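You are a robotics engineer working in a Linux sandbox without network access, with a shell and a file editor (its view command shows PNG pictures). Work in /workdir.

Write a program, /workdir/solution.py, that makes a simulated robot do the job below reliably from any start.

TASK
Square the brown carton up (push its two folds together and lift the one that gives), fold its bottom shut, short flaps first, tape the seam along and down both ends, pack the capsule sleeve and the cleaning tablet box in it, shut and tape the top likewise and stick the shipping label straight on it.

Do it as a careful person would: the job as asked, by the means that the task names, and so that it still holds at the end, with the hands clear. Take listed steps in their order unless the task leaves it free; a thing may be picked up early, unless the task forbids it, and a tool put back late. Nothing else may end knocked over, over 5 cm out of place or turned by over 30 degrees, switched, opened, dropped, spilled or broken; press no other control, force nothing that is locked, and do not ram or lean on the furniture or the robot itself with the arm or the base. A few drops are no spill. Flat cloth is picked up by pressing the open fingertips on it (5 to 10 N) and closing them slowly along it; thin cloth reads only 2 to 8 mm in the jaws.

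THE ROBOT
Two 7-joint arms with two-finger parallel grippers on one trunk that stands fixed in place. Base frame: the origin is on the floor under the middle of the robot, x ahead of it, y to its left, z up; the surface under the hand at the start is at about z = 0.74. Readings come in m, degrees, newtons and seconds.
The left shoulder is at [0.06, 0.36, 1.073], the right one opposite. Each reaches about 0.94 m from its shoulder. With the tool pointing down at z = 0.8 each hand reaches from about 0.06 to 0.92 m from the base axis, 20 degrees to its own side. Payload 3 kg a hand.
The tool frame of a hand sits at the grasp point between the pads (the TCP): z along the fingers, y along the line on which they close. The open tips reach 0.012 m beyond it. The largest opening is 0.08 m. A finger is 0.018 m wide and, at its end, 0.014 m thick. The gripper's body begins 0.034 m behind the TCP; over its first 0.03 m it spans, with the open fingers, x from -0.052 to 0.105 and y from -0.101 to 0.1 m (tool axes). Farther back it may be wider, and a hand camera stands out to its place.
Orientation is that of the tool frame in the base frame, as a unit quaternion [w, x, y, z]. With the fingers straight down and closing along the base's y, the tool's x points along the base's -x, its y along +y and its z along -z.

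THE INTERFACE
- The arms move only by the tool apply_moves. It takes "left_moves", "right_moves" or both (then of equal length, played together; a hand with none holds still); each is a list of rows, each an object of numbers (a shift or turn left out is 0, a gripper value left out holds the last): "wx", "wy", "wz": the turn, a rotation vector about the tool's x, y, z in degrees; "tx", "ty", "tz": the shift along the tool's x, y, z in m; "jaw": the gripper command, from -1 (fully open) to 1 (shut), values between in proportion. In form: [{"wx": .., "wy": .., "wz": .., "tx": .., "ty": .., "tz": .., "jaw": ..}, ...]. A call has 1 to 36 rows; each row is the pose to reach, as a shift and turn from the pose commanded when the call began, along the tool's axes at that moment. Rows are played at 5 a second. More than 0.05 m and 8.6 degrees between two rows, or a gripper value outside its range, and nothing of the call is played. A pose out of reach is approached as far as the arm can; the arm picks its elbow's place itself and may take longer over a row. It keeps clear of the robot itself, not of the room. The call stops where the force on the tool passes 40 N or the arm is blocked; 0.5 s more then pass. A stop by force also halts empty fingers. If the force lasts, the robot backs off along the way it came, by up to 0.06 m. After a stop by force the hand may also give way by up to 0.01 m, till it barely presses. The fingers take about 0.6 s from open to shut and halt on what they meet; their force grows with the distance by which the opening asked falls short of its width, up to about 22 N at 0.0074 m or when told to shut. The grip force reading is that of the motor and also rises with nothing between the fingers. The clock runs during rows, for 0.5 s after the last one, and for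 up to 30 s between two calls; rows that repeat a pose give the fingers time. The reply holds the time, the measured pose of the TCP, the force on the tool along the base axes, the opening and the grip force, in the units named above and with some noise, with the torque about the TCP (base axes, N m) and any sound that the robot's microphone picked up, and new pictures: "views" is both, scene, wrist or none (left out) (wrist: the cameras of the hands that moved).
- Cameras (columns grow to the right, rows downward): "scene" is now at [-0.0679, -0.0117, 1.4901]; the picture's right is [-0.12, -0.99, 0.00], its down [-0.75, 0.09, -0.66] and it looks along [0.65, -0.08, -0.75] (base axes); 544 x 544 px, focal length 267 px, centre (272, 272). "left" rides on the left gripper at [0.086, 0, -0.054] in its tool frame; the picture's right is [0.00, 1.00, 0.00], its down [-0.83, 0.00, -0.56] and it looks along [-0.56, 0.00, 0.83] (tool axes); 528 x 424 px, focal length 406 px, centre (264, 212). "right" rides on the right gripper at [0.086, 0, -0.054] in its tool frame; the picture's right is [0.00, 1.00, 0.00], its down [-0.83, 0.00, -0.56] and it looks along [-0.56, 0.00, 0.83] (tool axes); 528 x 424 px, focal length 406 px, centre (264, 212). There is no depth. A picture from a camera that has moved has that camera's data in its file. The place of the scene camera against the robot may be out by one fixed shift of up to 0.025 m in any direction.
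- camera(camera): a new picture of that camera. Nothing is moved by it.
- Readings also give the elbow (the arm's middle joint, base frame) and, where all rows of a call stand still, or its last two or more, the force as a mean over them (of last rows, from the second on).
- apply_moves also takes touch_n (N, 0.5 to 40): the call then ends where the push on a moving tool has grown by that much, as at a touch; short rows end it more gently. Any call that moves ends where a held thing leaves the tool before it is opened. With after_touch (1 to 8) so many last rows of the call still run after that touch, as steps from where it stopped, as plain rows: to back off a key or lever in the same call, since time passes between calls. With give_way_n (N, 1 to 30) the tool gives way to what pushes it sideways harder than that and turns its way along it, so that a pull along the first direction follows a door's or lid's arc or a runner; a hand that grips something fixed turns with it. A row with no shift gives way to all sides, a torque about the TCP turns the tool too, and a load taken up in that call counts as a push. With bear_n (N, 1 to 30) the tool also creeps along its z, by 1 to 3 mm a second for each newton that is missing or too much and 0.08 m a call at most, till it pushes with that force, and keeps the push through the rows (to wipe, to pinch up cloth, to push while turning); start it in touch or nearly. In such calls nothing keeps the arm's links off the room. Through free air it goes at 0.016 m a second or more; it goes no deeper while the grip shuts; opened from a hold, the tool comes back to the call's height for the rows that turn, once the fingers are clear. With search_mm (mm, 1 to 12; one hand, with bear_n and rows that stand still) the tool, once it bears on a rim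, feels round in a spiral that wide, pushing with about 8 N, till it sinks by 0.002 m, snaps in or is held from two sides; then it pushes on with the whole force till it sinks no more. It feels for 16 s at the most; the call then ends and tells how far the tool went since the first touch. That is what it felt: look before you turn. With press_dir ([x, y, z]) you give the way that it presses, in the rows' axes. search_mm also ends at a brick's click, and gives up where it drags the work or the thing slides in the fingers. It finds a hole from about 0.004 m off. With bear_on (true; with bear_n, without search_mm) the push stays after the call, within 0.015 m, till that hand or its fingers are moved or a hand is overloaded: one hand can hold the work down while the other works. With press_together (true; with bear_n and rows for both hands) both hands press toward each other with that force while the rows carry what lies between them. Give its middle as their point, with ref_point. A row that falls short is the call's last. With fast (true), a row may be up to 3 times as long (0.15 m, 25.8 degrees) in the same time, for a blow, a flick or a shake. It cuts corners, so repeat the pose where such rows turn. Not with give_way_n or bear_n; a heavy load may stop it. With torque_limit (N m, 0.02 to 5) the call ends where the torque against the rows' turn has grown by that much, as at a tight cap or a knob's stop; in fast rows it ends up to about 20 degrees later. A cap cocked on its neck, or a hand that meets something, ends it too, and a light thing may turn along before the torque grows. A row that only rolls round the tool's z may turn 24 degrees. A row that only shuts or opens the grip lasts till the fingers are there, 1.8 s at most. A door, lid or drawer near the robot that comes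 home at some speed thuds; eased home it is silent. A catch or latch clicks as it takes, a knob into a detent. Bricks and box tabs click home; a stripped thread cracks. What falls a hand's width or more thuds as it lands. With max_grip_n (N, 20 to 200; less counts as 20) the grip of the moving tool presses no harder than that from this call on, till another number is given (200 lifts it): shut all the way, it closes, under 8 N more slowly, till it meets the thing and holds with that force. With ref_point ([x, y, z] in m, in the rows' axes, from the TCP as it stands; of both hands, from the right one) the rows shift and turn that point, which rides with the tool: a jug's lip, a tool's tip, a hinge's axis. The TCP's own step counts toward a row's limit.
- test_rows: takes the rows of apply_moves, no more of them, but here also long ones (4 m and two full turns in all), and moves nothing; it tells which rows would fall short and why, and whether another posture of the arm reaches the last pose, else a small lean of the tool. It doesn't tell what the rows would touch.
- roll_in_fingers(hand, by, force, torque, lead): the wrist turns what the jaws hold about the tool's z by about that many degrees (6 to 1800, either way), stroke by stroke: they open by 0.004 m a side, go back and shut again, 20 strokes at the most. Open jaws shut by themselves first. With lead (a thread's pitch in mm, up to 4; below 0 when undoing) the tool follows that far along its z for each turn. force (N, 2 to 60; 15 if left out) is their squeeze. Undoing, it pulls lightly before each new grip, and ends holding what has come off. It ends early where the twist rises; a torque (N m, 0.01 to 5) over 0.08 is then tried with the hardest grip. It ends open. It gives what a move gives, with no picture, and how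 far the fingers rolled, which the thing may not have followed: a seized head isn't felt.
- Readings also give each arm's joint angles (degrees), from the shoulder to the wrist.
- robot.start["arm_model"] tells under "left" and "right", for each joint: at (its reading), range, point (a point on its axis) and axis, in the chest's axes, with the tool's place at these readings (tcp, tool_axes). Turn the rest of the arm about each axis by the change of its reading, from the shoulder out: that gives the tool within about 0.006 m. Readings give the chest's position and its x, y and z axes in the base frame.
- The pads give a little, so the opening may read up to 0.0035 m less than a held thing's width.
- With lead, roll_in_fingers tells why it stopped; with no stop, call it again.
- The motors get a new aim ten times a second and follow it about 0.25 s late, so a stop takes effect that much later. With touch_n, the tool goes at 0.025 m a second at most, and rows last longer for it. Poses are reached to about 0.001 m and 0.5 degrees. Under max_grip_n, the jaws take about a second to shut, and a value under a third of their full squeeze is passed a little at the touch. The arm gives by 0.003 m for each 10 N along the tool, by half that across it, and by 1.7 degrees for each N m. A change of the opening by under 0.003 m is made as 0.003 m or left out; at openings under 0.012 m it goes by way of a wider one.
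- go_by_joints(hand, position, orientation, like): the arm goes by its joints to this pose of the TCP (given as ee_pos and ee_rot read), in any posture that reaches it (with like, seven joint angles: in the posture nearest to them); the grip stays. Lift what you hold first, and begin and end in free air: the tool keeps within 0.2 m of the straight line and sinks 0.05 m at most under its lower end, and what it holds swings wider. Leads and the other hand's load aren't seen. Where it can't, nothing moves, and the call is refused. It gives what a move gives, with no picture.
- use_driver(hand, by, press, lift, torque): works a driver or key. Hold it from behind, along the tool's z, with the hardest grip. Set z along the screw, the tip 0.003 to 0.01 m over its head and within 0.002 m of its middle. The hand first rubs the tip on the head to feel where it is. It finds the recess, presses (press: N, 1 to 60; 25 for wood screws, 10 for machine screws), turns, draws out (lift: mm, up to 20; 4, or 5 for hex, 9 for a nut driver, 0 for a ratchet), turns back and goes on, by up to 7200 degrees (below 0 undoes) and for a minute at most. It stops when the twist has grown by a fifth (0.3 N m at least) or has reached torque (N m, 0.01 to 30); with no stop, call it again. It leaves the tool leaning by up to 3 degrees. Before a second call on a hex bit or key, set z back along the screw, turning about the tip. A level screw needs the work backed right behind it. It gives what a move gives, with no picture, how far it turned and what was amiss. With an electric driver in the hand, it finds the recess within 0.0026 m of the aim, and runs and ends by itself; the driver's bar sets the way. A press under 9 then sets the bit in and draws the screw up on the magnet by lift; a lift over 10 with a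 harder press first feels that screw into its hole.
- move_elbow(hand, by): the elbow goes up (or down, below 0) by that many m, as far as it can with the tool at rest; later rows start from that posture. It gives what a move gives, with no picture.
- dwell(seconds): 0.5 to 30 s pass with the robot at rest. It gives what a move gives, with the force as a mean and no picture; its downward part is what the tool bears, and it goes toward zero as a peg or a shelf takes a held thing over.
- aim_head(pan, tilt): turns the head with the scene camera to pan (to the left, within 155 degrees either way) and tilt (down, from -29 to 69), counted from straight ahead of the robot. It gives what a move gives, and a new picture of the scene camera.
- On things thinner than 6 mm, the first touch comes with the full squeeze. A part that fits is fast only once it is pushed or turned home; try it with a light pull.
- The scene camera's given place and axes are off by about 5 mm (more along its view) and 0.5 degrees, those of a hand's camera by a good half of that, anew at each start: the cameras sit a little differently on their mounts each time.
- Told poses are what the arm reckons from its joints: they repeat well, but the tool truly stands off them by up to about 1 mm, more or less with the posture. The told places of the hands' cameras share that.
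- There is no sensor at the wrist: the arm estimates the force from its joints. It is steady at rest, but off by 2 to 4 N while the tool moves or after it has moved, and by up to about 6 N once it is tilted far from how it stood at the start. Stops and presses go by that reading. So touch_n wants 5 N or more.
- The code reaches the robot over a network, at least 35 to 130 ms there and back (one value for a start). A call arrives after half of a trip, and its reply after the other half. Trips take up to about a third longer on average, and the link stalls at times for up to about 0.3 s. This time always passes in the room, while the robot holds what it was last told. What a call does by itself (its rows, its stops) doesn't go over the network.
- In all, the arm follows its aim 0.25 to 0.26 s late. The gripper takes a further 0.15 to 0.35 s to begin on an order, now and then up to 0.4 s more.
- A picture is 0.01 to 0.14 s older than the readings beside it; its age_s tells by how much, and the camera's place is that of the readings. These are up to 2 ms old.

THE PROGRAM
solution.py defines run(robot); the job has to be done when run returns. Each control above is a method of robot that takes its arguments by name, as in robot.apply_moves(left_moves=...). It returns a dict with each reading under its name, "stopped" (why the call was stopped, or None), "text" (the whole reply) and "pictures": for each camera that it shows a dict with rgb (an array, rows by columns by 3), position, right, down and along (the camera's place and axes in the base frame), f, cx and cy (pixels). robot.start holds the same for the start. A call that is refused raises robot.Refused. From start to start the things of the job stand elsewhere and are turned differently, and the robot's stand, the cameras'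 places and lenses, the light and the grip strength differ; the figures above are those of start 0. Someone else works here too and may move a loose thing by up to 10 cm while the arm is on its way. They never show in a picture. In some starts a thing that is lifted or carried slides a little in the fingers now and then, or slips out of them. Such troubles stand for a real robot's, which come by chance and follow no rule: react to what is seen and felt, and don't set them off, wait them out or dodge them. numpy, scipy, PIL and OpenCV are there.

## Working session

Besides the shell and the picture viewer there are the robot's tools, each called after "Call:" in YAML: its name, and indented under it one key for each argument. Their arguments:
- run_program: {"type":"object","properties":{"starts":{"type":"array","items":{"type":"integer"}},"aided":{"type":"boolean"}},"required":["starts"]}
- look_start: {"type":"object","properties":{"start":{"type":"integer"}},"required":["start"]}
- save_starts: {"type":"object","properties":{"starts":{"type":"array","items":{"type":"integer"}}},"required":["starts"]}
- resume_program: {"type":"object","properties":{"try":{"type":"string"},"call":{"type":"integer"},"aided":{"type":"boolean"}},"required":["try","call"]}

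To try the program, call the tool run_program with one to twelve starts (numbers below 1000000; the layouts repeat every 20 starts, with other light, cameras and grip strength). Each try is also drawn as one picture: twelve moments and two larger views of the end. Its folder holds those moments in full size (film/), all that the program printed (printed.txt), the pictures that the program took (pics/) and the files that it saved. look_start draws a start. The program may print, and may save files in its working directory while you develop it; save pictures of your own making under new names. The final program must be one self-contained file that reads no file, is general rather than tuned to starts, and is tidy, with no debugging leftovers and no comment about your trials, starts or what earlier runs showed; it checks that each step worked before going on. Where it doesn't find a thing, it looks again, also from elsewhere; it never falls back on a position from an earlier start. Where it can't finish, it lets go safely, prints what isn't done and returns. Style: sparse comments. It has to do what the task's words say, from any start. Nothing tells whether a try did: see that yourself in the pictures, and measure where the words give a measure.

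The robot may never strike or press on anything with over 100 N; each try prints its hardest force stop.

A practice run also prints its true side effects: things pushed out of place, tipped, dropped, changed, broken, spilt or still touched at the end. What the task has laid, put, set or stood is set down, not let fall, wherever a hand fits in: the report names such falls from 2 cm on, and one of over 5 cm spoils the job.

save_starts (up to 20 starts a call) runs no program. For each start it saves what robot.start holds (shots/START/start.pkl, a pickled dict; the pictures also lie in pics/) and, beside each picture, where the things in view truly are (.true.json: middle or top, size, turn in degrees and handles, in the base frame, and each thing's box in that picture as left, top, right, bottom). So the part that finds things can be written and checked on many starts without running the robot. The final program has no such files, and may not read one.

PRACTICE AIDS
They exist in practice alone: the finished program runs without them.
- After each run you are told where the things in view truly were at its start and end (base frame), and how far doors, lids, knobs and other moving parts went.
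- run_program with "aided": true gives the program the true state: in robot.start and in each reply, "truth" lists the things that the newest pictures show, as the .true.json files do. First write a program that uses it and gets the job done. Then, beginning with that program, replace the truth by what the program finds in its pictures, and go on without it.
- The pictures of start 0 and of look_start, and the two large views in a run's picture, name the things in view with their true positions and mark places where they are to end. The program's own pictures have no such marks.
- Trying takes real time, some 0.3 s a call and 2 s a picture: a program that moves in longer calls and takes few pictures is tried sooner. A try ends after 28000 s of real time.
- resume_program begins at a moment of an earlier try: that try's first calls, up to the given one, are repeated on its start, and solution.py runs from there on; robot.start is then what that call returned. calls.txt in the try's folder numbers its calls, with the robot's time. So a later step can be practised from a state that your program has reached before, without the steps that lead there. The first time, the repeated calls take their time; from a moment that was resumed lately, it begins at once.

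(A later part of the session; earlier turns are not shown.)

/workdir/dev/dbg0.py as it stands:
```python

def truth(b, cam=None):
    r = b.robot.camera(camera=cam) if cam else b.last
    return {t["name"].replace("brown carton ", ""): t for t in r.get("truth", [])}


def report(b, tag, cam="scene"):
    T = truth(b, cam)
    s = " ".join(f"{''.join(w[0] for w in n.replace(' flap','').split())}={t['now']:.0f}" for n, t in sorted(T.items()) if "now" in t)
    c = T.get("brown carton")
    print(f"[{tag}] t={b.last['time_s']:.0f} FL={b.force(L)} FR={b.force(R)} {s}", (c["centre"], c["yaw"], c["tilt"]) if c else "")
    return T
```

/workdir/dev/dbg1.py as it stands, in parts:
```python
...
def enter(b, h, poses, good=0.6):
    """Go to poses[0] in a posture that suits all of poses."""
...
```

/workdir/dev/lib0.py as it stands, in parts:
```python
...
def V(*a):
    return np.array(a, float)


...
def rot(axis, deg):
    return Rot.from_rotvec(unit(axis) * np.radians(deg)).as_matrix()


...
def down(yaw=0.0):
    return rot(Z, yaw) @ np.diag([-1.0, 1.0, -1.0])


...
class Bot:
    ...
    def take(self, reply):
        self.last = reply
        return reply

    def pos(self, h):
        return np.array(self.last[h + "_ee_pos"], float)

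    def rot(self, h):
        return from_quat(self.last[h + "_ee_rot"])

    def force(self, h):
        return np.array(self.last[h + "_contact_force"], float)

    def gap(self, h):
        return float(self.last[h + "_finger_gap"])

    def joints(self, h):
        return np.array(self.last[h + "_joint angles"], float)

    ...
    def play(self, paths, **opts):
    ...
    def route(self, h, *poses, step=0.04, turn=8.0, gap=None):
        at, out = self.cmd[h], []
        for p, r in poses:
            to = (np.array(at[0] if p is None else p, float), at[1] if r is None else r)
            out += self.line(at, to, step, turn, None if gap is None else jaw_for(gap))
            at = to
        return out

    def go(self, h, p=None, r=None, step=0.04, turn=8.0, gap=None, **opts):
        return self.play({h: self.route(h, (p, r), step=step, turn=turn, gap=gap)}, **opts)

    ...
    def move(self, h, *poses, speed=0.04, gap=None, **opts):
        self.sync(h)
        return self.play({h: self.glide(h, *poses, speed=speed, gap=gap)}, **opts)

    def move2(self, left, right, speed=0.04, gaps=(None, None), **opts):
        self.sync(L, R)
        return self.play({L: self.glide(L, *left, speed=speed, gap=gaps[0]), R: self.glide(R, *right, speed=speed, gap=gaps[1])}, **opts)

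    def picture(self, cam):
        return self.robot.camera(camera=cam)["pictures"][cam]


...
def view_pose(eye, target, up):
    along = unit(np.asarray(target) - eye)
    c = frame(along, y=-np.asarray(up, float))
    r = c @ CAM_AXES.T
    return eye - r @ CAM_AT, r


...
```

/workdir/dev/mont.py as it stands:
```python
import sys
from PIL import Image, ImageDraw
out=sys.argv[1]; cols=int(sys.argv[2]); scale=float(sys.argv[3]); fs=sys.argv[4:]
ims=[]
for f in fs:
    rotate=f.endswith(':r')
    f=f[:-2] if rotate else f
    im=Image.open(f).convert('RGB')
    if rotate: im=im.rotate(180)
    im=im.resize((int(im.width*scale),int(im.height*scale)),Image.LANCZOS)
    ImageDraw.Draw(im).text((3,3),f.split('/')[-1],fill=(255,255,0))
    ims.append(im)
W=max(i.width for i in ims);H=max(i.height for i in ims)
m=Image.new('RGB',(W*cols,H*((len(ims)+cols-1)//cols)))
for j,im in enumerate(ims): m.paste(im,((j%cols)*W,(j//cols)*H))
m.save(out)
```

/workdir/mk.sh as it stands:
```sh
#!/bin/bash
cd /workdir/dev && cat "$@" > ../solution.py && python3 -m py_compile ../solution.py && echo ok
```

```bash
cd /workdir/dev
cat > lib2.py <<'EOF'

GRIP = V(0.05, 0, 0)
ROLLER = V(0.235, -0.033, 0)


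def gun_hand(at, t, phi):
    a = np.radians(phi)
    x, y = np.cos(a) * t + np.sin(a) * Z, np.sin(a) * t - np.cos(a) * Z
    g = np.column_stack([x, y, np.cross(x, y)])
    return at + g @ (GRIP - ROLLER), g @ down(0)


def pick_gun(b, at, yaw):
    p, r = at + rot(Z, yaw) @ GRIP, down(yaw)
    enter(b, R, [(p + 0.2 * Z, r), (p, r)])
    b.move(R, (p + 0.05 * Z, r), gap=0.05)
    b.move(R, (p, r), speed=0.02)
    b.go(R, gap=0)
    b.play({R: [(p, r, 1.0)] * 4})
    print("grip", b.gap(R), b.last["right_finger_force"], b.force(R))
    b.move(R, (p + 0.03 * Z, r), (p + 0.22 * Z, r), speed=0.025)
    b.take(b.robot.dwell(seconds=1))
    print("lifted", b.gap(R), b.force(R), b.last["right_ft_torque"])
EOF
cat > e1.py <<'EOF'

def run(robot):
    b = Bot(robot)
    b.move2([(b.pos(L) + V(0, 0.04, 0.1), None)], [(b.pos(R) + V(0, -0.08, 0.1), None)])
    pick_gun(b, V(0.42, -0.459, 0.769), 10)
    print(truth(b, "scene").get("red tape gun"))
    t = -X
    a = V(0.56, -0.38, 0.752)
    b.move(R, (b.pos(R) + V(0, 0, 0.08), None))
    b.move(R, gun_hand(a + 0.1 * Z, t, -110))
    print(b.joints(R), b.force(R), b.last["right_ft_torque"])
    print(truth(b, "scene").get("red tape gun"))
    enter(b, L, [view_pose(V(0.36, -0.2, 1.06), V(0.5, -0.38, 0.78), (0, 0, -1))])
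    b.picture(L)
    b.move(R, gun_hand(a + 0.01 * Z, t, -110), speed=0.02)
    for k in range(8):
        b.go(R, *gun_hand(a + (0.008 - 0.002 * k) * Z, t, -110))
        print(k, b.force(R), b.last["right_ft_torque"], b.gap(R))
        if b.force(R)[2] > 5:
            break
    b.picture(L)
EOF
../mk.sh lib0.py arm.py dbg0.py dbg1.py lib1.py lib2.py e1.py
```

```text
ok
```

Call:
resume_program:
  try: "025_start14"
  call: 43
  aided: true

```text
start 14: the program ran to its end; ended at 162 s after 24 calls; force stops 0; side effects: tape gun is still touched; picture: runs/028_start14/film.png
truly, at the start (base frame, m): capsule sleeve middle [0.65, -0.02, 0.76], turned -87.0 degrees; brown carton inside top [0.4, -0.05, 0.813], turned -90.0 degrees; cleaning tablet box middle [0.61, -0.207, 0.757], turned 77.0 degrees; shipping label middle [0.595, 0.21, 0.815], turned -90.0 degrees; long dark post middle [0.615, 0.405, 0.832], turned -90.0 degrees; label feeder middle [0.621, 0.21, 0.777], turned -90.0 degrees; long dark post middle [0.615, 0.455, 0.832], turned -90.0 degrees; short pale post middle [0.615, 0.505, 0.818], turned -90.0 degrees; brown carton back top flap middle [0.531, -0.19, 0.751], turned to 0.0 degrees (shut 90.0, open 0.0); post rack middle [0.615, 0.48, 0.758], turned -90.0 degrees; brown carton back wall middle [0.445, -0.19, 0.751], turned to 178.0 degrees (shut 90.0, open 0.0); short pale post middle [0.615, 0.555, 0.818], turned -90.0 degrees; red tape gun middle [0.509, -0.426, 0.769], turned 10.0 degrees; brown carton back bottom flap middle [0.359, -0.19, 0.751], turned to 0.0 degrees (shut 90.0, open 0.0); brown carton front top flap middle [0.531, -0.05, 0.742], turned to 0.0 degrees (shut 90.0, open 0.0); brown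 carton left top flap middle [0.527, -0.02, 0.748], turned to 0.0 degrees (shut 90.0, open 0.0)
truly, at the end (base frame, m): brown carton middle [0.387, -0.081, 0.861], turned -90.0 degrees; capsule sleeve middle [0.65, -0.02, 0.76], turned -87.0 degrees; brown carton inside top [0.459, -0.08, 0.906], turned -90.0 degrees; cleaning tablet box middle [0.61, -0.207, 0.757], turned 77.0 degrees; shipping label middle [0.595, 0.21, 0.815], turned -90.0 degrees; red tape gun middle [0.558, -0.365, 0.9], turned 44.0 degrees; brown carton right bottom flap middle [0.46, -0.182, 0.944], turned to 0.0 degrees (shut 90.0, open 0.0); brown carton right wall middle [0.46, -0.182, 0.861], turned to 90.1 degrees (shut 90.0, open 0.0); brown carton front bottom flap middle [0.387, -0.081, 0.948], turned to 0.1 degrees (shut 90.0, open 0.0); brown carton back bottom flap middle [0.531, -0.079, 0.948], turned to 0.0 degrees (shut 90.0, open 0.0); brown carton right top flap middle [0.46, -0.182, 0.779], turned to 0.0 degrees (shut 90.0, open 0.0); brown carton back wall middle [0.531, -0.079, 0.861], turned to 89.9 degrees (shut 90.0, open 0.0); folded orange t-shirt middle [0.521, -0.635, 0.791], turned -90.0 degrees; brown carton left bottom flap middle [0.458, 0.022, 0.944], turned to -0.0 degrees (shut 90.0, open 0.0); brown carton front top flap middle [0.388, -0.081, 0.775], turned to 0.5 degrees (shut 90.0, open 0.0); folded orange t-shirt middle [0.522, -0.64, 0.771], turned -89.0 degrees
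truly, parts that move: brown carton back top flap turns from 90 (shut) to 0 (open) degrees: 0 at the start, 0 to 0 on the way, 0 at the end; brown carton back wall turns from 90 (shut) to 0 (open) degrees: 178 at the start, 89.9 to 178 on the way, 89.9 at the end; brown carton back bottom flap turns from 90 (shut) to 0 (open) degrees: 0 at the start, 0 to 0 on the way, 0 at the end; brown carton front top flap turns from 90 (shut) to 0 (open) degrees: 0 at the start, 0 to 0.5 on the way, 0.5 at the end; brown carton left top flap turns from 90 (shut) to 0 (open) degrees: 0 at the start, 0 to 0 on the way, -0 at the end; brown carton right bottom flap turns from 90 (shut) to 0 (open) degrees: 0 at the start, 0 to 0 on the way, 0 at the end; brown carton left bottom flap turns from 90 (shut) to 0 (open) degrees: -0 at the start, -0 to -0 on the way, -0 at the end; brown carton right wall turns from 90 (shut) to 0 (open) degrees: 90.1 at the start, 90.1 to 90.1 on the way, 90.1 at the end
enter right rows 0.83
grip 0.022 27.2 [-0.4  0.9  2.4]
lifted 0.022 [-1.  -1.3 -1.4] [-0.09, 0.23, -0.08]
{'name': 'red tape gun', 'centre': [0.508, -0.426, 0.988], 'size': [0.307, 0.125, 0.058], 'yaw': 10.0, 'tilt': 0, 'foot_top_z': [0.959, 1.018], 'handles': [[0.419, -0.459, 0.988]]}
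[ -4.8  18.  -25.3 124.   70.9 113.8  13.3] [ 0.5 -2.5 -2.5] [-0.24, 0.73, -0.29]
{'name': 'red tape gun', 'centre': [0.558, -0.364, 1.004], 'size': [0.307, 0.125, 0.058], 'yaw': 45.0, 'tilt': 108, 'foot_top_z': [0.837, 1.17], 'handles': [[0.511, -0.395, 1.081]]}
enter left joints 1.25 > -181.10 [61. 32. -0. 83. -1. 60.  9.]
0 [ 0.6 -1.8 -2.2] [-0.34, 0.58, -0.17] 0.022
1 [ 1.6 -3.  -2.2] [-0.32, 0.67, -0.14] 0.022
2 [ 1.1 -2.4 -2.2] [-0.23, 0.57, -0.14] 0.022
3 [ 2.2 -2.1 -2.4] [-0.12, 0.58, -0.01] 0.022
4 [ 1.3 -1.8 -2.3] [-0.13, 0.64, -0.17] 0.022
5 [ 2. -2. -2.] [-0.22, 0.57, -0.19] 0.022
6 [ 2.7 -2.5 -1.3] [-0.32, 0.63, -0.14] 0.022
7 [ 2.3 -3.6  5.7] [-0.14, 0.5, -0.11] 0.022
```

```bash
cd /workdir; ls runs/028_start14/pics; tail -3 runs/028_start14/calls.txt; python3 dev/mont.py pics/a.png 2 1.3 $(ls runs/028_start14/pics/*left.png | sed 's/$/:r/')
```

```text
060_scene.json
060_scene.png
071_scene.json
071_scene.png
074_scene.json
074_scene.png
076_left.json
076_left.png
087_left.json
087_left.png
65 161.4 s apply_moves
66 162.2 s apply_moves
67 162.3 s camera
```

View /workdir/pics/a.png

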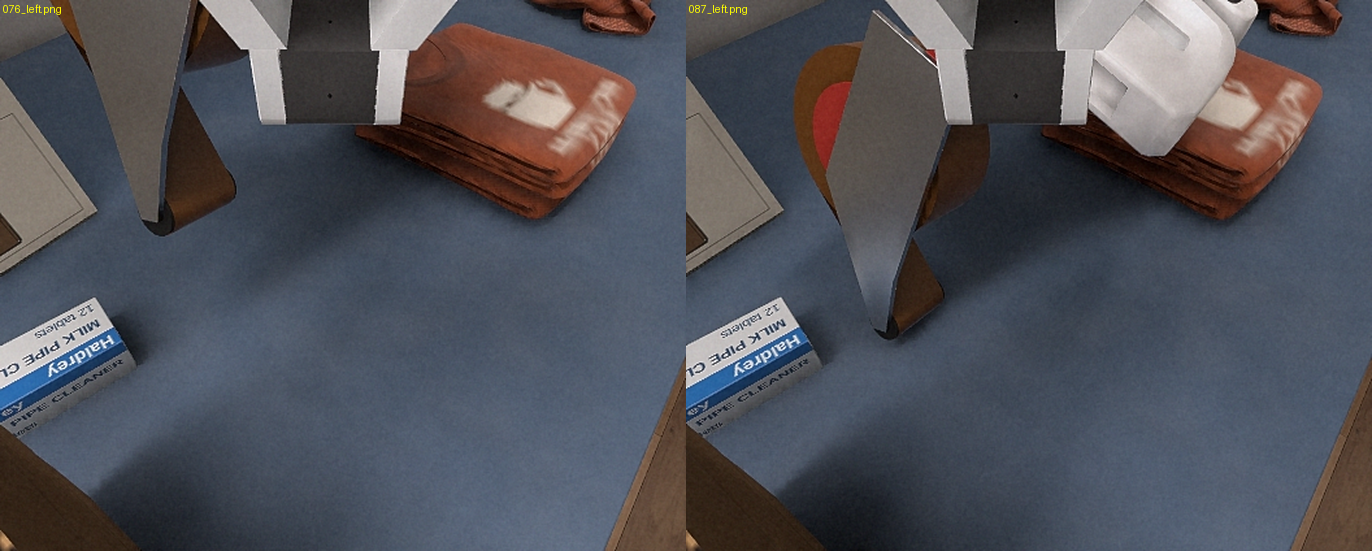

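```bash
cd /workdir/dev; sed -n 43,58p ../runs/028_start14/calls.txt; cat >> dbg1.py <<'EOF'


def gun_truth(b, T=None):
    """handle and centre in the tool frame, as sag (deg) and shift (mm) from the nominal grip"""
    t = (T or truth(b)).get("red tape gun")
    if not t:
        return None
    g = b.rot(R) @ down(0).T
    h, c = (g.T @ (np.array(v) - b.pos(R)) for v in (t["handles"][0], t["centre"]))
    d = c - h
    return "sag %.1f yaw %.1f handle %s" % (np.degrees(np.arctan2(-d[2], d[0])), np.degrees(np.arctan2(d[1], d[0])) - 10.3, (h * 1000).round())
EOF
cat > e1.py <<'EOF'

def run(robot):
    b = Bot(robot)
    report(b, "")
    p, r = b.cmd[R]
    print(gun_truth(b))
    for k in range(3):
        b.take(robot.dwell(seconds=2))
        print(gun_truth(b))
    for k in range(3):
        b.go(R, b.cmd[R][0] + V(0, 0, 0.027), step=0.01)
        print(gun_truth(b))
    t = -X
    a = V(0.56, -0.38, 0.752)
    path = b.route(R, gun_hand(a + 0.1 * Z, t, -110))
    for i in range(0, len(path), 3):
        b.play({R: path[i:i + 3]})
        print(i, gun_truth(b), b.force(R))
EOF
../mk.sh lib0.py arm.py dbg0.py dbg1.py lib1.py lib2.py e1.py
```

```text
43 126.5 s camera
44 128.3 s apply_moves
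45 133.3 s apply_moves
46 135.1 s apply_moves
47 136.7 s apply_moves
48 138.5 s apply_moves
49 139.9 s apply_moves
50 142.9 s apply_moves
51 144.5 s dwell
52 144.7 s camera
53 146.1 s apply_moves
54 150.1 s apply_moves
55 150.2 s camera
56 153.5 s go_by_joints
57 153.6 s camera
58 155.6 s apply_moves
ok
```

Call:
resume_program:
  try: "028_start14"
  call: 51
  aided: true

```text
start 14: the program ran to its end; ended at 163 s after 12 calls; force stops 0; side effects: tape gun is still touched; picture: runs/029_start14/film.png
truly, at the start (base frame, m): capsule sleeve middle [0.65, -0.02, 0.76], turned -87.0 degrees; brown carton inside top [0.4, -0.05, 0.813], turned -90.0 degrees; cleaning tablet box middle [0.61, -0.207, 0.757], turned 77.0 degrees; shipping label middle [0.595, 0.21, 0.815], turned -90.0 degrees; long dark post middle [0.615, 0.405, 0.832], turned -90.0 degrees; label feeder middle [0.621, 0.21, 0.777], turned -90.0 degrees; long dark post middle [0.615, 0.455, 0.832], turned -90.0 degrees; short pale post middle [0.615, 0.505, 0.818], turned -90.0 degrees; brown carton back top flap middle [0.531, -0.19, 0.751], turned to 0.0 degrees (shut 90.0, open 0.0); post rack middle [0.615, 0.48, 0.758], turned -90.0 degrees; brown carton back wall middle [0.445, -0.19, 0.751], turned to 178.0 degrees (shut 90.0, open 0.0); short pale post middle [0.615, 0.555, 0.818], turned -90.0 degrees; red tape gun middle [0.509, -0.426, 0.769], turned 10.0 degrees; brown carton back bottom flap middle [0.359, -0.19, 0.751], turned to 0.0 degrees (shut 90.0, open 0.0); brown carton front top flap middle [0.531, -0.05, 0.742], turned to 0.0 degrees (shut 90.0, open 0.0); brown carton left top flap middle [0.527, -0.02, 0.748], turned to 0.0 degrees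 (shut 90.0, open 0.0)
truly, at the end (base frame, m): brown carton middle [0.387, -0.081, 0.861], turned -90.0 degrees; capsule sleeve middle [0.65, -0.02, 0.76], turned -87.0 degrees; brown carton inside top [0.459, -0.08, 0.906], turned -90.0 degrees; shipping label middle [0.595, 0.21, 0.815], turned -90.0 degrees; red tape gun middle [0.558, -0.38, 1.002], turned 1.0 degrees; brown carton left bottom flap middle [0.458, 0.022, 0.944], turned to -0.0 degrees (shut 90.0, open 0.0); brown carton right bottom flap middle [0.46, -0.182, 0.944], turned to 0.0 degrees (shut 90.0, open 0.0); brown carton left wall middle [0.458, 0.022, 0.861], turned to 90.1 degrees (shut 90.0, open 0.0); brown carton right wall middle [0.46, -0.182, 0.861], turned to 90.1 degrees (shut 90.0, open 0.0); brown carton back bottom flap middle [0.531, -0.079, 0.948], turned to 0.0 degrees (shut 90.0, open 0.0); brown carton front bottom flap middle [0.387, -0.081, 0.948], turned to 0.1 degrees (shut 90.0, open 0.0); brown carton right top flap middle [0.46, -0.182, 0.779], turned to 0.0 degrees (shut 90.0, open 0.0); brown carton back wall middle [0.531, -0.079, 0.861], turned to 89.9 degrees (shut 90.0, open 0.0); brown carton left top flap middle [0.458, 0.022, 0.779], turned to -0.0 degrees (shut 90.0, open 0.0); folded orange t-shirt middle [0.521, -0.635, 0.791], turned -90.0 degrees; label feeder middle [0.621, 0.21, 0.777], turned -90.0 degrees
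truly, parts that move: brown carton back top flap turns from 90 (shut) to 0 (open) degrees: 0 at the start, 0 to 0 on the way, 0 at the end; brown carton back wall turns from 90 (shut) to 0 (open) degrees: 178 at the start, 89.9 to 178 on the way, 89.9 at the end; brown carton back bottom flap turns from 90 (shut) to 0 (open) degrees: 0 at the start, 0 to 0 on the way, 0 at the end; brown carton front top flap turns from 90 (shut) to 0 (open) degrees: 0 at the start, 0 to 0.5 on the way, 0.5 at the end; brown carton left top flap turns from 90 (shut) to 0 (open) degrees: 0 at the start, 0 to 0 on the way, -0 at the end; brown carton right bottom flap turns from 90 (shut) to 0 (open) degrees: 0 at the start, 0 to 0 on the way, 0 at the end; brown carton left bottom flap turns from 90 (shut) to 0 (open) degrees: -0 at the start, -0 to -0 on the way, -0 at the end; brown carton right wall turns from 90 (shut) to 0 (open) degrees: 90.1 at the start, 90.1 to 90.1 on the way, 90.1 at the end
[] t=144 FL=[-0.5  2.4  1.7] FR=[-1.  -1.3 -1.4] bb=0 bw=90 fb=0 lb=-0 lw=90 rb=0 rt=0 rw=90 ([0.387, -0.081, 0.861], -90.0, 90)
sag 0.1 yaw 0.1 handle [-50.   1.  -1.]
sag 0.1 yaw 0.1 handle [-50.   1.  -1.]
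sag 0.1 yaw 0.1 handle [-50.   1.  -1.]
sag 0.1 yaw 0.1 handle [-50.   1.  -1.]
sag 0.1 yaw -0.1 handle [-50.   1.  -1.]
sag 0.1 yaw 0.2 handle [-50.   0.  -0.]
sag 0.1 yaw 0.1 handle [-50.   0.  -1.]
0 sag -0.2 yaw 0.2 handle [-50.   0.  -1.] [ 0.3 -0.6 -1.7]
3 sag 0.3 yaw 0.3 handle [-50.  -0.  -0.] [ 0.4 -0.9 -2.2]
6 sag -0.3 yaw -0.2 handle [-50.   0.  -1.] [ 0.3 -1.7 -1.8]
9 sag 0.4 yaw 0.7 handle [-50.  -1.  -0.] [ 1.5 -2.  -1.5]
12 sag 0.6 yaw 0.5 handle [-50.  -1.   1.] [ 0.9 -1.9 -1.9]
```

```bash
cd /workdir/dev; tail -1 ../runs/029_start14/calls.txt; cat > e1.py <<'EOF'

def run(robot):
    b = Bot(robot)
    t = -X
    a = V(0.56, -0.38, 0.752)
    b.picture(R)
    enter(b, L, [view_pose(V(0.45, -0.22, 1.03), V(0.5, -0.38, 0.74), (0, 0, -1))])
    b.move(R, gun_hand(a + 0.008 * Z, t, -110), speed=0.02)
    f0 = b.force(R)
    for k in range(10):
        at = a + (0.004 - 0.001 * k) * Z
        b.go(R, *gun_hand(at, t, -110))
        print(k, b.force(R) - f0, b.last["right_ft_torque"], b.gap(R))
        if b.force(R)[2] - f0[2] > 5:
            break
    b.picture(L)
    for k in range(6):
        at = at + 0.02 * t
        b.go(R, *gun_hand(at, t, -110), step=0.005)
        print(k, b.force(R) - f0, b.last["right_ft_torque"], b.gap(R), gun_truth(b), b.last["stopped"])
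    b.picture(L)
    print(b.last["text"][-300:])
EOF
../mk.sh lib0.py arm.py dbg0.py dbg1.py lib1.py lib2.py e1.py
```

```text
63 162.6 s apply_moves
ok
```

Call:
resume_program:
  try: "029_start14"
  call: 63
  aided: true

```text
start 14: the program ran to its end; ended at 184 s after 18 calls; force stops 0; side effects: tape gun is still touched; picture: runs/030_start14/film.png
truly, at the start (base frame, m): capsule sleeve middle [0.65, -0.02, 0.76], turned -87.0 degrees; brown carton inside top [0.4, -0.05, 0.813], turned -90.0 degrees; cleaning tablet box middle [0.61, -0.207, 0.757], turned 77.0 degrees; shipping label middle [0.595, 0.21, 0.815], turned -90.0 degrees; long dark post middle [0.615, 0.405, 0.832], turned -90.0 degrees; label feeder middle [0.621, 0.21, 0.777], turned -90.0 degrees; long dark post middle [0.615, 0.455, 0.832], turned -90.0 degrees; short pale post middle [0.615, 0.505, 0.818], turned -90.0 degrees; brown carton back top flap middle [0.531, -0.19, 0.751], turned to 0.0 degrees (shut 90.0, open 0.0); post rack middle [0.615, 0.48, 0.758], turned -90.0 degrees; brown carton back wall middle [0.445, -0.19, 0.751], turned to 178.0 degrees (shut 90.0, open 0.0); short pale post middle [0.615, 0.555, 0.818], turned -90.0 degrees; red tape gun middle [0.509, -0.426, 0.769], turned 10.0 degrees; brown carton back bottom flap middle [0.359, -0.19, 0.751], turned to 0.0 degrees (shut 90.0, open 0.0); brown carton front top flap middle [0.531, -0.05, 0.742], turned to 0.0 degrees (shut 90.0, open 0.0); brown carton left top flap middle [0.527, -0.02, 0.748], turned to 0.0 degrees (shut 90.0, open 0.0)
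truly, at the end (base frame, m): brown carton middle [0.428, -0.156, 0.861], turned -126.0 degrees; capsule sleeve middle [0.65, -0.02, 0.76], turned -87.0 degrees; cleaning tablet box middle [0.611, -0.208, 0.757], turned 75.0 degrees; brown carton right bottom flap middle [0.423, -0.283, 0.944], turned to -1.5 degrees (shut 90.0, open 0.0); red tape gun middle [0.44, -0.379, 0.902], turned 0.0 degrees; brown carton back bottom flap middle [0.54, -0.246, 0.948], turned to -0.8 degrees (shut 90.0, open 0.0); brown carton right wall middle [0.424, -0.283, 0.861], turned to 87.3 degrees (shut 90.0, open 0.0); brown carton back wall middle [0.54, -0.246, 0.861], turned to 92.7 degrees (shut 90.0, open 0.0); brown carton front bottom flap middle [0.428, -0.156, 0.948], turned to 0.1 degrees (shut 90.0, open 0.0); brown carton right top flap middle [0.423, -0.283, 0.779], turned to -0.0 degrees (shut 90.0, open 0.0); brown carton left bottom flap middle [0.544, -0.119, 0.944], turned to -0.0 degrees (shut 90.0, open 0.0); brown carton back top flap middle [0.54, -0.246, 0.775], turned to 0.1 degrees (shut 90.0, open 0.0); brown carton left wall middle [0.544, -0.119, 0.861], turned to 87.3 degrees (shut 90.0, open 0.0); brown carton front top flap middle [0.428, -0.156, 0.775], turned to 0.5 degrees (shut 90.0, open 0.0); folded orange t-shirt middle [0.521, -0.635, 0.791], turned -90.0 degrees; folded orange t-shirt middle [0.522, -0.64, 0.771], turned -89.0 degrees
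truly, parts that move: brown carton back top flap turns from 90 (shut) to 0 (open) degrees: 0 at the start, 0 to 0.1 on the way, 0.1 at the end; brown carton back wall turns from 90 (shut) to 0 (open) degrees: 178 at the start, 89.9 to 178 on the way, 92.7 at the end; brown carton back bottom flap turns from 90 (shut) to 0 (open) degrees: 0 at the start, -0.8 to 0 on the way, -0.8 at the end; brown carton front top flap turns from 90 (shut) to 0 (open) degrees: 0 at the start, 0 to 0.5 on the way, 0.5 at the end; brown carton left top flap turns from 90 (shut) to 0 (open) degrees: 0 at the start, 0 to 0 on the way, 0 at the end; brown carton left bottom flap turns from 90 (shut) to 0 (open) degrees: -0 at the start, -0 to -0 on the way, -0 at the end; brown carton right bottom flap turns from 90 (shut) to 0 (open) degrees: 0 at the start, -1.5 to 0 on the way, -1.5 at the end; brown carton left wall turns from 90 (shut) to 0 (open) degrees: 90.1 at the start, 87.3 to 90.1 on the way, 87.3 at the end
enter left joints 0.37 > -261.21 [ 57.  58.   2.  42.  -3.  84. -14.]
0 [ 1.2 -0.8  0.7] [-0.27, 0.6, 0.0] 0.022
1 [ 0.9 -0.9  0.6] [-0.29, 0.57, 0.02] 0.022
2 [ 0.5 -0.8  0.8] [-0.33, 0.6, 0.01] 0.022
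3 [ 0.5 -0.3  0.3] [-0.29, 0.64, -0.11] 0.022
4 [ 0.2 -0.1  1.5] [-0.35, 0.52, -0.19] 0.022
5 [-0.1  0.   3.3] [-0.22, 0.54, -0.23] 0.022
6 [-0.6  0.2  7.1] [-0.26, 0.52, -0.25] 0.022
0 [0.3 0.6 6.7] [-0.36, 0.29, -0.25] 0.022 sag 0.0 yaw -0.1 handle [-50.  -0.   0.] None
1 [1.5 0.7 7.5] [-0.28, 0.18, -0.03] 0.022 sag 0.0 yaw 0.4 handle [-50.  -1.   0.] None
2 [ 1.3 -0.7  8.2] [-0.24, 0.24, -0.17] 0.022 sag 0.1 yaw -0.2 handle [-50.  -0.   0.] None
3 [0.4 0.  8.4] [-0.24, 0.23, -0.21] 0.022 sag 0.0 yaw 0.4 handle [-50.  -0.   0.] None
4 [ 0.5 -1.1  6.7] [-0.04, 0.21, -0.16] 0.022 sag -0.0 yaw -0.1 handle [-50.   0.  -0.] None
5 [ 1.  -0.6  7.4] [-0.1, 0.24, -0.11] 0.022 sag 0.0 yaw 0.4 handle [-51.  -0.   0.] None
109.6, -6.8]
right_elbow: [0.234, -0.4189, 1.343]
right joints allow a turn about the tool's z of: [130.0, -200.0]
chest position: [-0.0001, 0.0002, 1.0729]
chest axes: [[1.0, 0.0, 0.0001], [0.0, 1.0, -0.0001], [-0.0001, 0.0001, 1.0]]
head pan, tilt: [-0.6, 39.2]
stops so far: 1, the hardest at 49 N
```

```bash
cd /workdir; ls runs/030_start14/pics; python3 dev/mont.py pics/a.png 3 1.0 $(ls runs/030_start14/pics/*left.png runs/030_start14/pics/*right.png | sed 's/$/:r/')
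```

```text
088_right.json
088_right.png
099_left.json
099_left.png
107_left.json
107_left.png
```

View /workdir/pics/a.png

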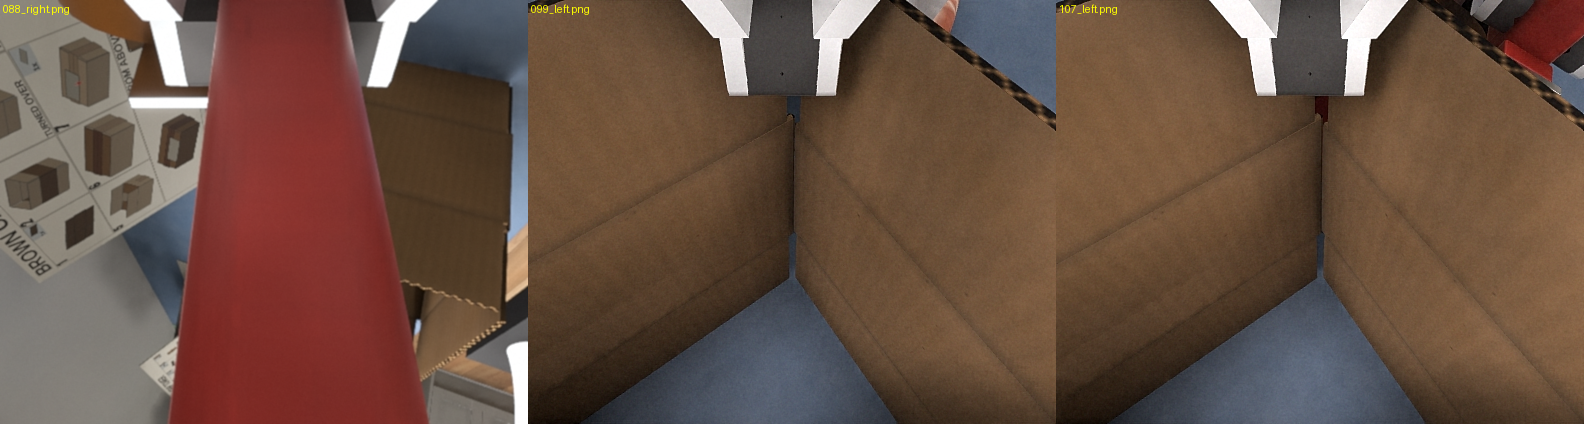

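```bash
cd /workdir/dev; tail -1 ../runs/030_start14/calls.txt; cat > e1.py <<'EOF'

def run(robot):
    b = Bot(robot)
    t = -X
    at = V(0.44, -0.38, 0.75)
    b.move(L, (b.pos(L) + V(0, 0, 0.12), None))
    b.move(L, view_pose(V(0.62, -0.25, 1.10), V(0.5, -0.38, 0.74), (0, 0, -1)))
    b.picture(L)
    b.take(robot.aim_head(pan=-33, tilt=48))
    f0 = b.force(R) - V(0, 0, 7)
    for phi in (-100, -90, -80, -70, -60):
        b.go(R, *gun_hand(at, t, phi), turn=3)
        print(phi, b.force(R) - f0, b.last["right_ft_torque"], b.gap(R), gun_truth(b), b.last["stopped"])
    b.picture(L)
    for k in range(8):
        at = at + V(0, 0, 0.006)
        b.go(R, *gun_hand(at, t, -60), step=0.003)
        print(k, b.force(R) - f0, b.last["right_ft_torque"], b.gap(R), gun_truth(b), b.last["stopped"], [l for l in b.last["text"].split("\n") if "sound" in l or "hear" in l])
    b.picture(L)
    b.picture("scene")
EOF
../mk.sh lib0.py arm.py dbg0.py dbg1.py lib1.py lib2.py e1.py
```

```text
81 184.3 s camera
ok
```

Call:
resume_program:
  try: "030_start14"
  call: 81
  aided: true

```text
start 14: the program ran to its end; ended at 205 s after 20 calls; force stops 0; side effects: tape gun is still touched; picture: runs/031_start14/film.png
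truly, at the start (base frame, m): capsule sleeve middle [0.65, -0.02, 0.76], turned -87.0 degrees; brown carton inside top [0.4, -0.05, 0.813], turned -90.0 degrees; cleaning tablet box middle [0.61, -0.207, 0.757], turned 77.0 degrees; shipping label middle [0.595, 0.21, 0.815], turned -90.0 degrees; long dark post middle [0.615, 0.405, 0.832], turned -90.0 degrees; label feeder middle [0.621, 0.21, 0.777], turned -90.0 degrees; long dark post middle [0.615, 0.455, 0.832], turned -90.0 degrees; short pale post middle [0.615, 0.505, 0.818], turned -90.0 degrees; brown carton back top flap middle [0.531, -0.19, 0.751], turned to 0.0 degrees (shut 90.0, open 0.0); post rack middle [0.615, 0.48, 0.758], turned -90.0 degrees; brown carton back wall middle [0.445, -0.19, 0.751], turned to 178.0 degrees (shut 90.0, open 0.0); short pale post middle [0.615, 0.555, 0.818], turned -90.0 degrees; red tape gun middle [0.509, -0.426, 0.769], turned 10.0 degrees; brown carton back bottom flap middle [0.359, -0.19, 0.751], turned to 0.0 degrees (shut 90.0, open 0.0); brown carton front top flap middle [0.531, -0.05, 0.742], turned to 0.0 degrees (shut 90.0, open 0.0); brown carton left top flap middle [0.527, -0.02, 0.748], turned to 0.0 degrees (shut 90.0, open 0.0)
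truly, at the end (base frame, m): brown carton middle [0.428, -0.156, 0.861], turned -126.0 degrees; capsule sleeve middle [0.65, -0.02, 0.76], turned -87.0 degrees; cleaning tablet box middle [0.611, -0.208, 0.757], turned 75.0 degrees; shipping label middle [0.595, 0.21, 0.815], turned -90.0 degrees; red tape gun middle [0.553, -0.38, 0.892], turned 180.0 degrees; brown carton right bottom flap middle [0.423, -0.283, 0.944], turned to -1.5 degrees (shut 90.0, open 0.0); brown carton back bottom flap middle [0.54, -0.246, 0.948], turned to -0.8 degrees (shut 90.0, open 0.0); brown carton back wall middle [0.54, -0.246, 0.861], turned to 92.7 degrees (shut 90.0, open 0.0); brown carton right wall middle [0.424, -0.283, 0.861], turned to 87.3 degrees (shut 90.0, open 0.0); brown carton front bottom flap middle [0.428, -0.156, 0.948], turned to 0.1 degrees (shut 90.0, open 0.0); brown carton left bottom flap middle [0.544, -0.119, 0.944], turned to -0.0 degrees (shut 90.0, open 0.0); brown carton back top flap middle [0.54, -0.246, 0.775], turned to 0.1 degrees (shut 90.0, open 0.0); brown carton right top flap middle [0.423, -0.283, 0.779], turned to -0.0 degrees (shut 90.0, open 0.0); brown carton left wall middle [0.544, -0.119, 0.861], turned to 87.3 degrees (shut 90.0, open 0.0); brown carton front top flap middle [0.428, -0.156, 0.775], turned to 0.5 degrees (shut 90.0, open 0.0); folded orange t-shirt middle [0.521, -0.635, 0.791], turned -90.0 degrees
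truly, parts that move: brown carton back top flap turns from 90 (shut) to 0 (open) degrees: 0 at the start, 0 to 0.1 on the way, 0.1 at the end; brown carton back wall turns from 90 (shut) to 0 (open) degrees: 178 at the start, 89.9 to 178 on the way, 92.7 at the end; brown carton back bottom flap turns from 90 (shut) to 0 (open) degrees: 0 at the start, -0.8 to 0 on the way, -0.8 at the end; brown carton front top flap turns from 90 (shut) to 0 (open) degrees: 0 at the start, 0 to 0.5 on the way, 0.5 at the end; brown carton left top flap turns from 90 (shut) to 0 (open) degrees: 0 at the start, 0 to 0 on the way, 0 at the end; brown carton left bottom flap turns from 90 (shut) to 0 (open) degrees: -0 at the start, -0 to -0 on the way, -0 at the end; brown carton right bottom flap turns from 90 (shut) to 0 (open) degrees: 0 at the start, -1.5 to 0 on the way, -1.5 at the end; brown carton left wall turns from 90 (shut) to 0 (open) degrees: 90.1 at the start, 87.3 to 90.1 on the way, 87.3 at the end
-100 [ 0.4  0.2 16.5] [-0.6, 0.49, -0.07] 0.022 sag -0.1 yaw -0.1 handle [-50.  -0.  -0.] None
-90 [ 0.5  1.5 15.8] [-0.45, 0.88, -0.1] 0.022 sag -0.2 yaw -0.3 handle [-49.   0.  -0.] None
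-80 [-1.6 -0.2  6.5] [0.07, 1.03, -0.08] 0.0221 sag -0.7 yaw -0.4 handle [-49.   0.  -1.] None
-70 [-0.9 -0.3  6.1] [-0.39, 1.28, -0.03] 0.0221 sag -0.2 yaw -0.9 handle [-50.   1.  -0.] None
-60 [-0.7 -1.4  4.8] [-0.24, 0.92, -0.07] 0.0221 sag -0.1 yaw -0.6 handle [-49.   1.  -0.] None
0 [-1.5 -0.7 -1.7] [-0.13, 0.28, -0.25] 0.022 sag -0.4 yaw 0.5 handle [-50.  -1.  -0.] None []
1 [-1.1 -0.7 -1.5] [-0.22, 0.38, -0.13] 0.022 sag -0.4 yaw 0.5 handle [-50.  -0.  -1.] None []
2 [-2.9 -0.2 -1.3] [-0.16, 0.28, -0.45] 0.022 sag -0.4 yaw 0.3 handle [-50.  -0.  -1.] None []
3 [-1.4 -0.2 -2. ] [0.0, 0.44, -0.45] 0.022 sag 0.2 yaw 0.3 handle [-50.  -0.   0.] None []
4 [-1.5  0.3 -0.5] [-0.21, 0.39, -0.34] 0.022 sag -0.4 yaw -0.3 handle [-50.   0.   0.] None []
5 [-0.8 -0.3 -0.8] [-0.22, 0.38, -0.07] 0.022 sag -0.4 yaw -0.3 handle [-50.   0.  -0.] None []
6 [-1.8 -0.8  0.2] [-0.51, 0.38, -0.33] 0.022 sag -0.4 yaw -0.3 handle [-50.  -0.  -1.] None []
7 [-0.1  0.5 -0.4] [-0.34, 0.41, -0.26] 0.022 sag -0.4 yaw -0.3 handle [-49.  -0.  -1.] None []
```

```bash
cd /workdir; ls runs/031_start14/pics; python3 dev/mont.py pics/a.png 3 1.0 $(ls runs/031_start14/pics/*left.png | tail -3| sed 's/$/:r/') $(ls runs/031_start14/pics/*scene.png | tail -2)
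```

```text
109_left.json
109_left.png
112_left.json
112_left.png
113_scene.json
113_scene.png
119_left.json
119_left.png
129_left.json
129_left.png
130_scene.json
130_scene.png
```

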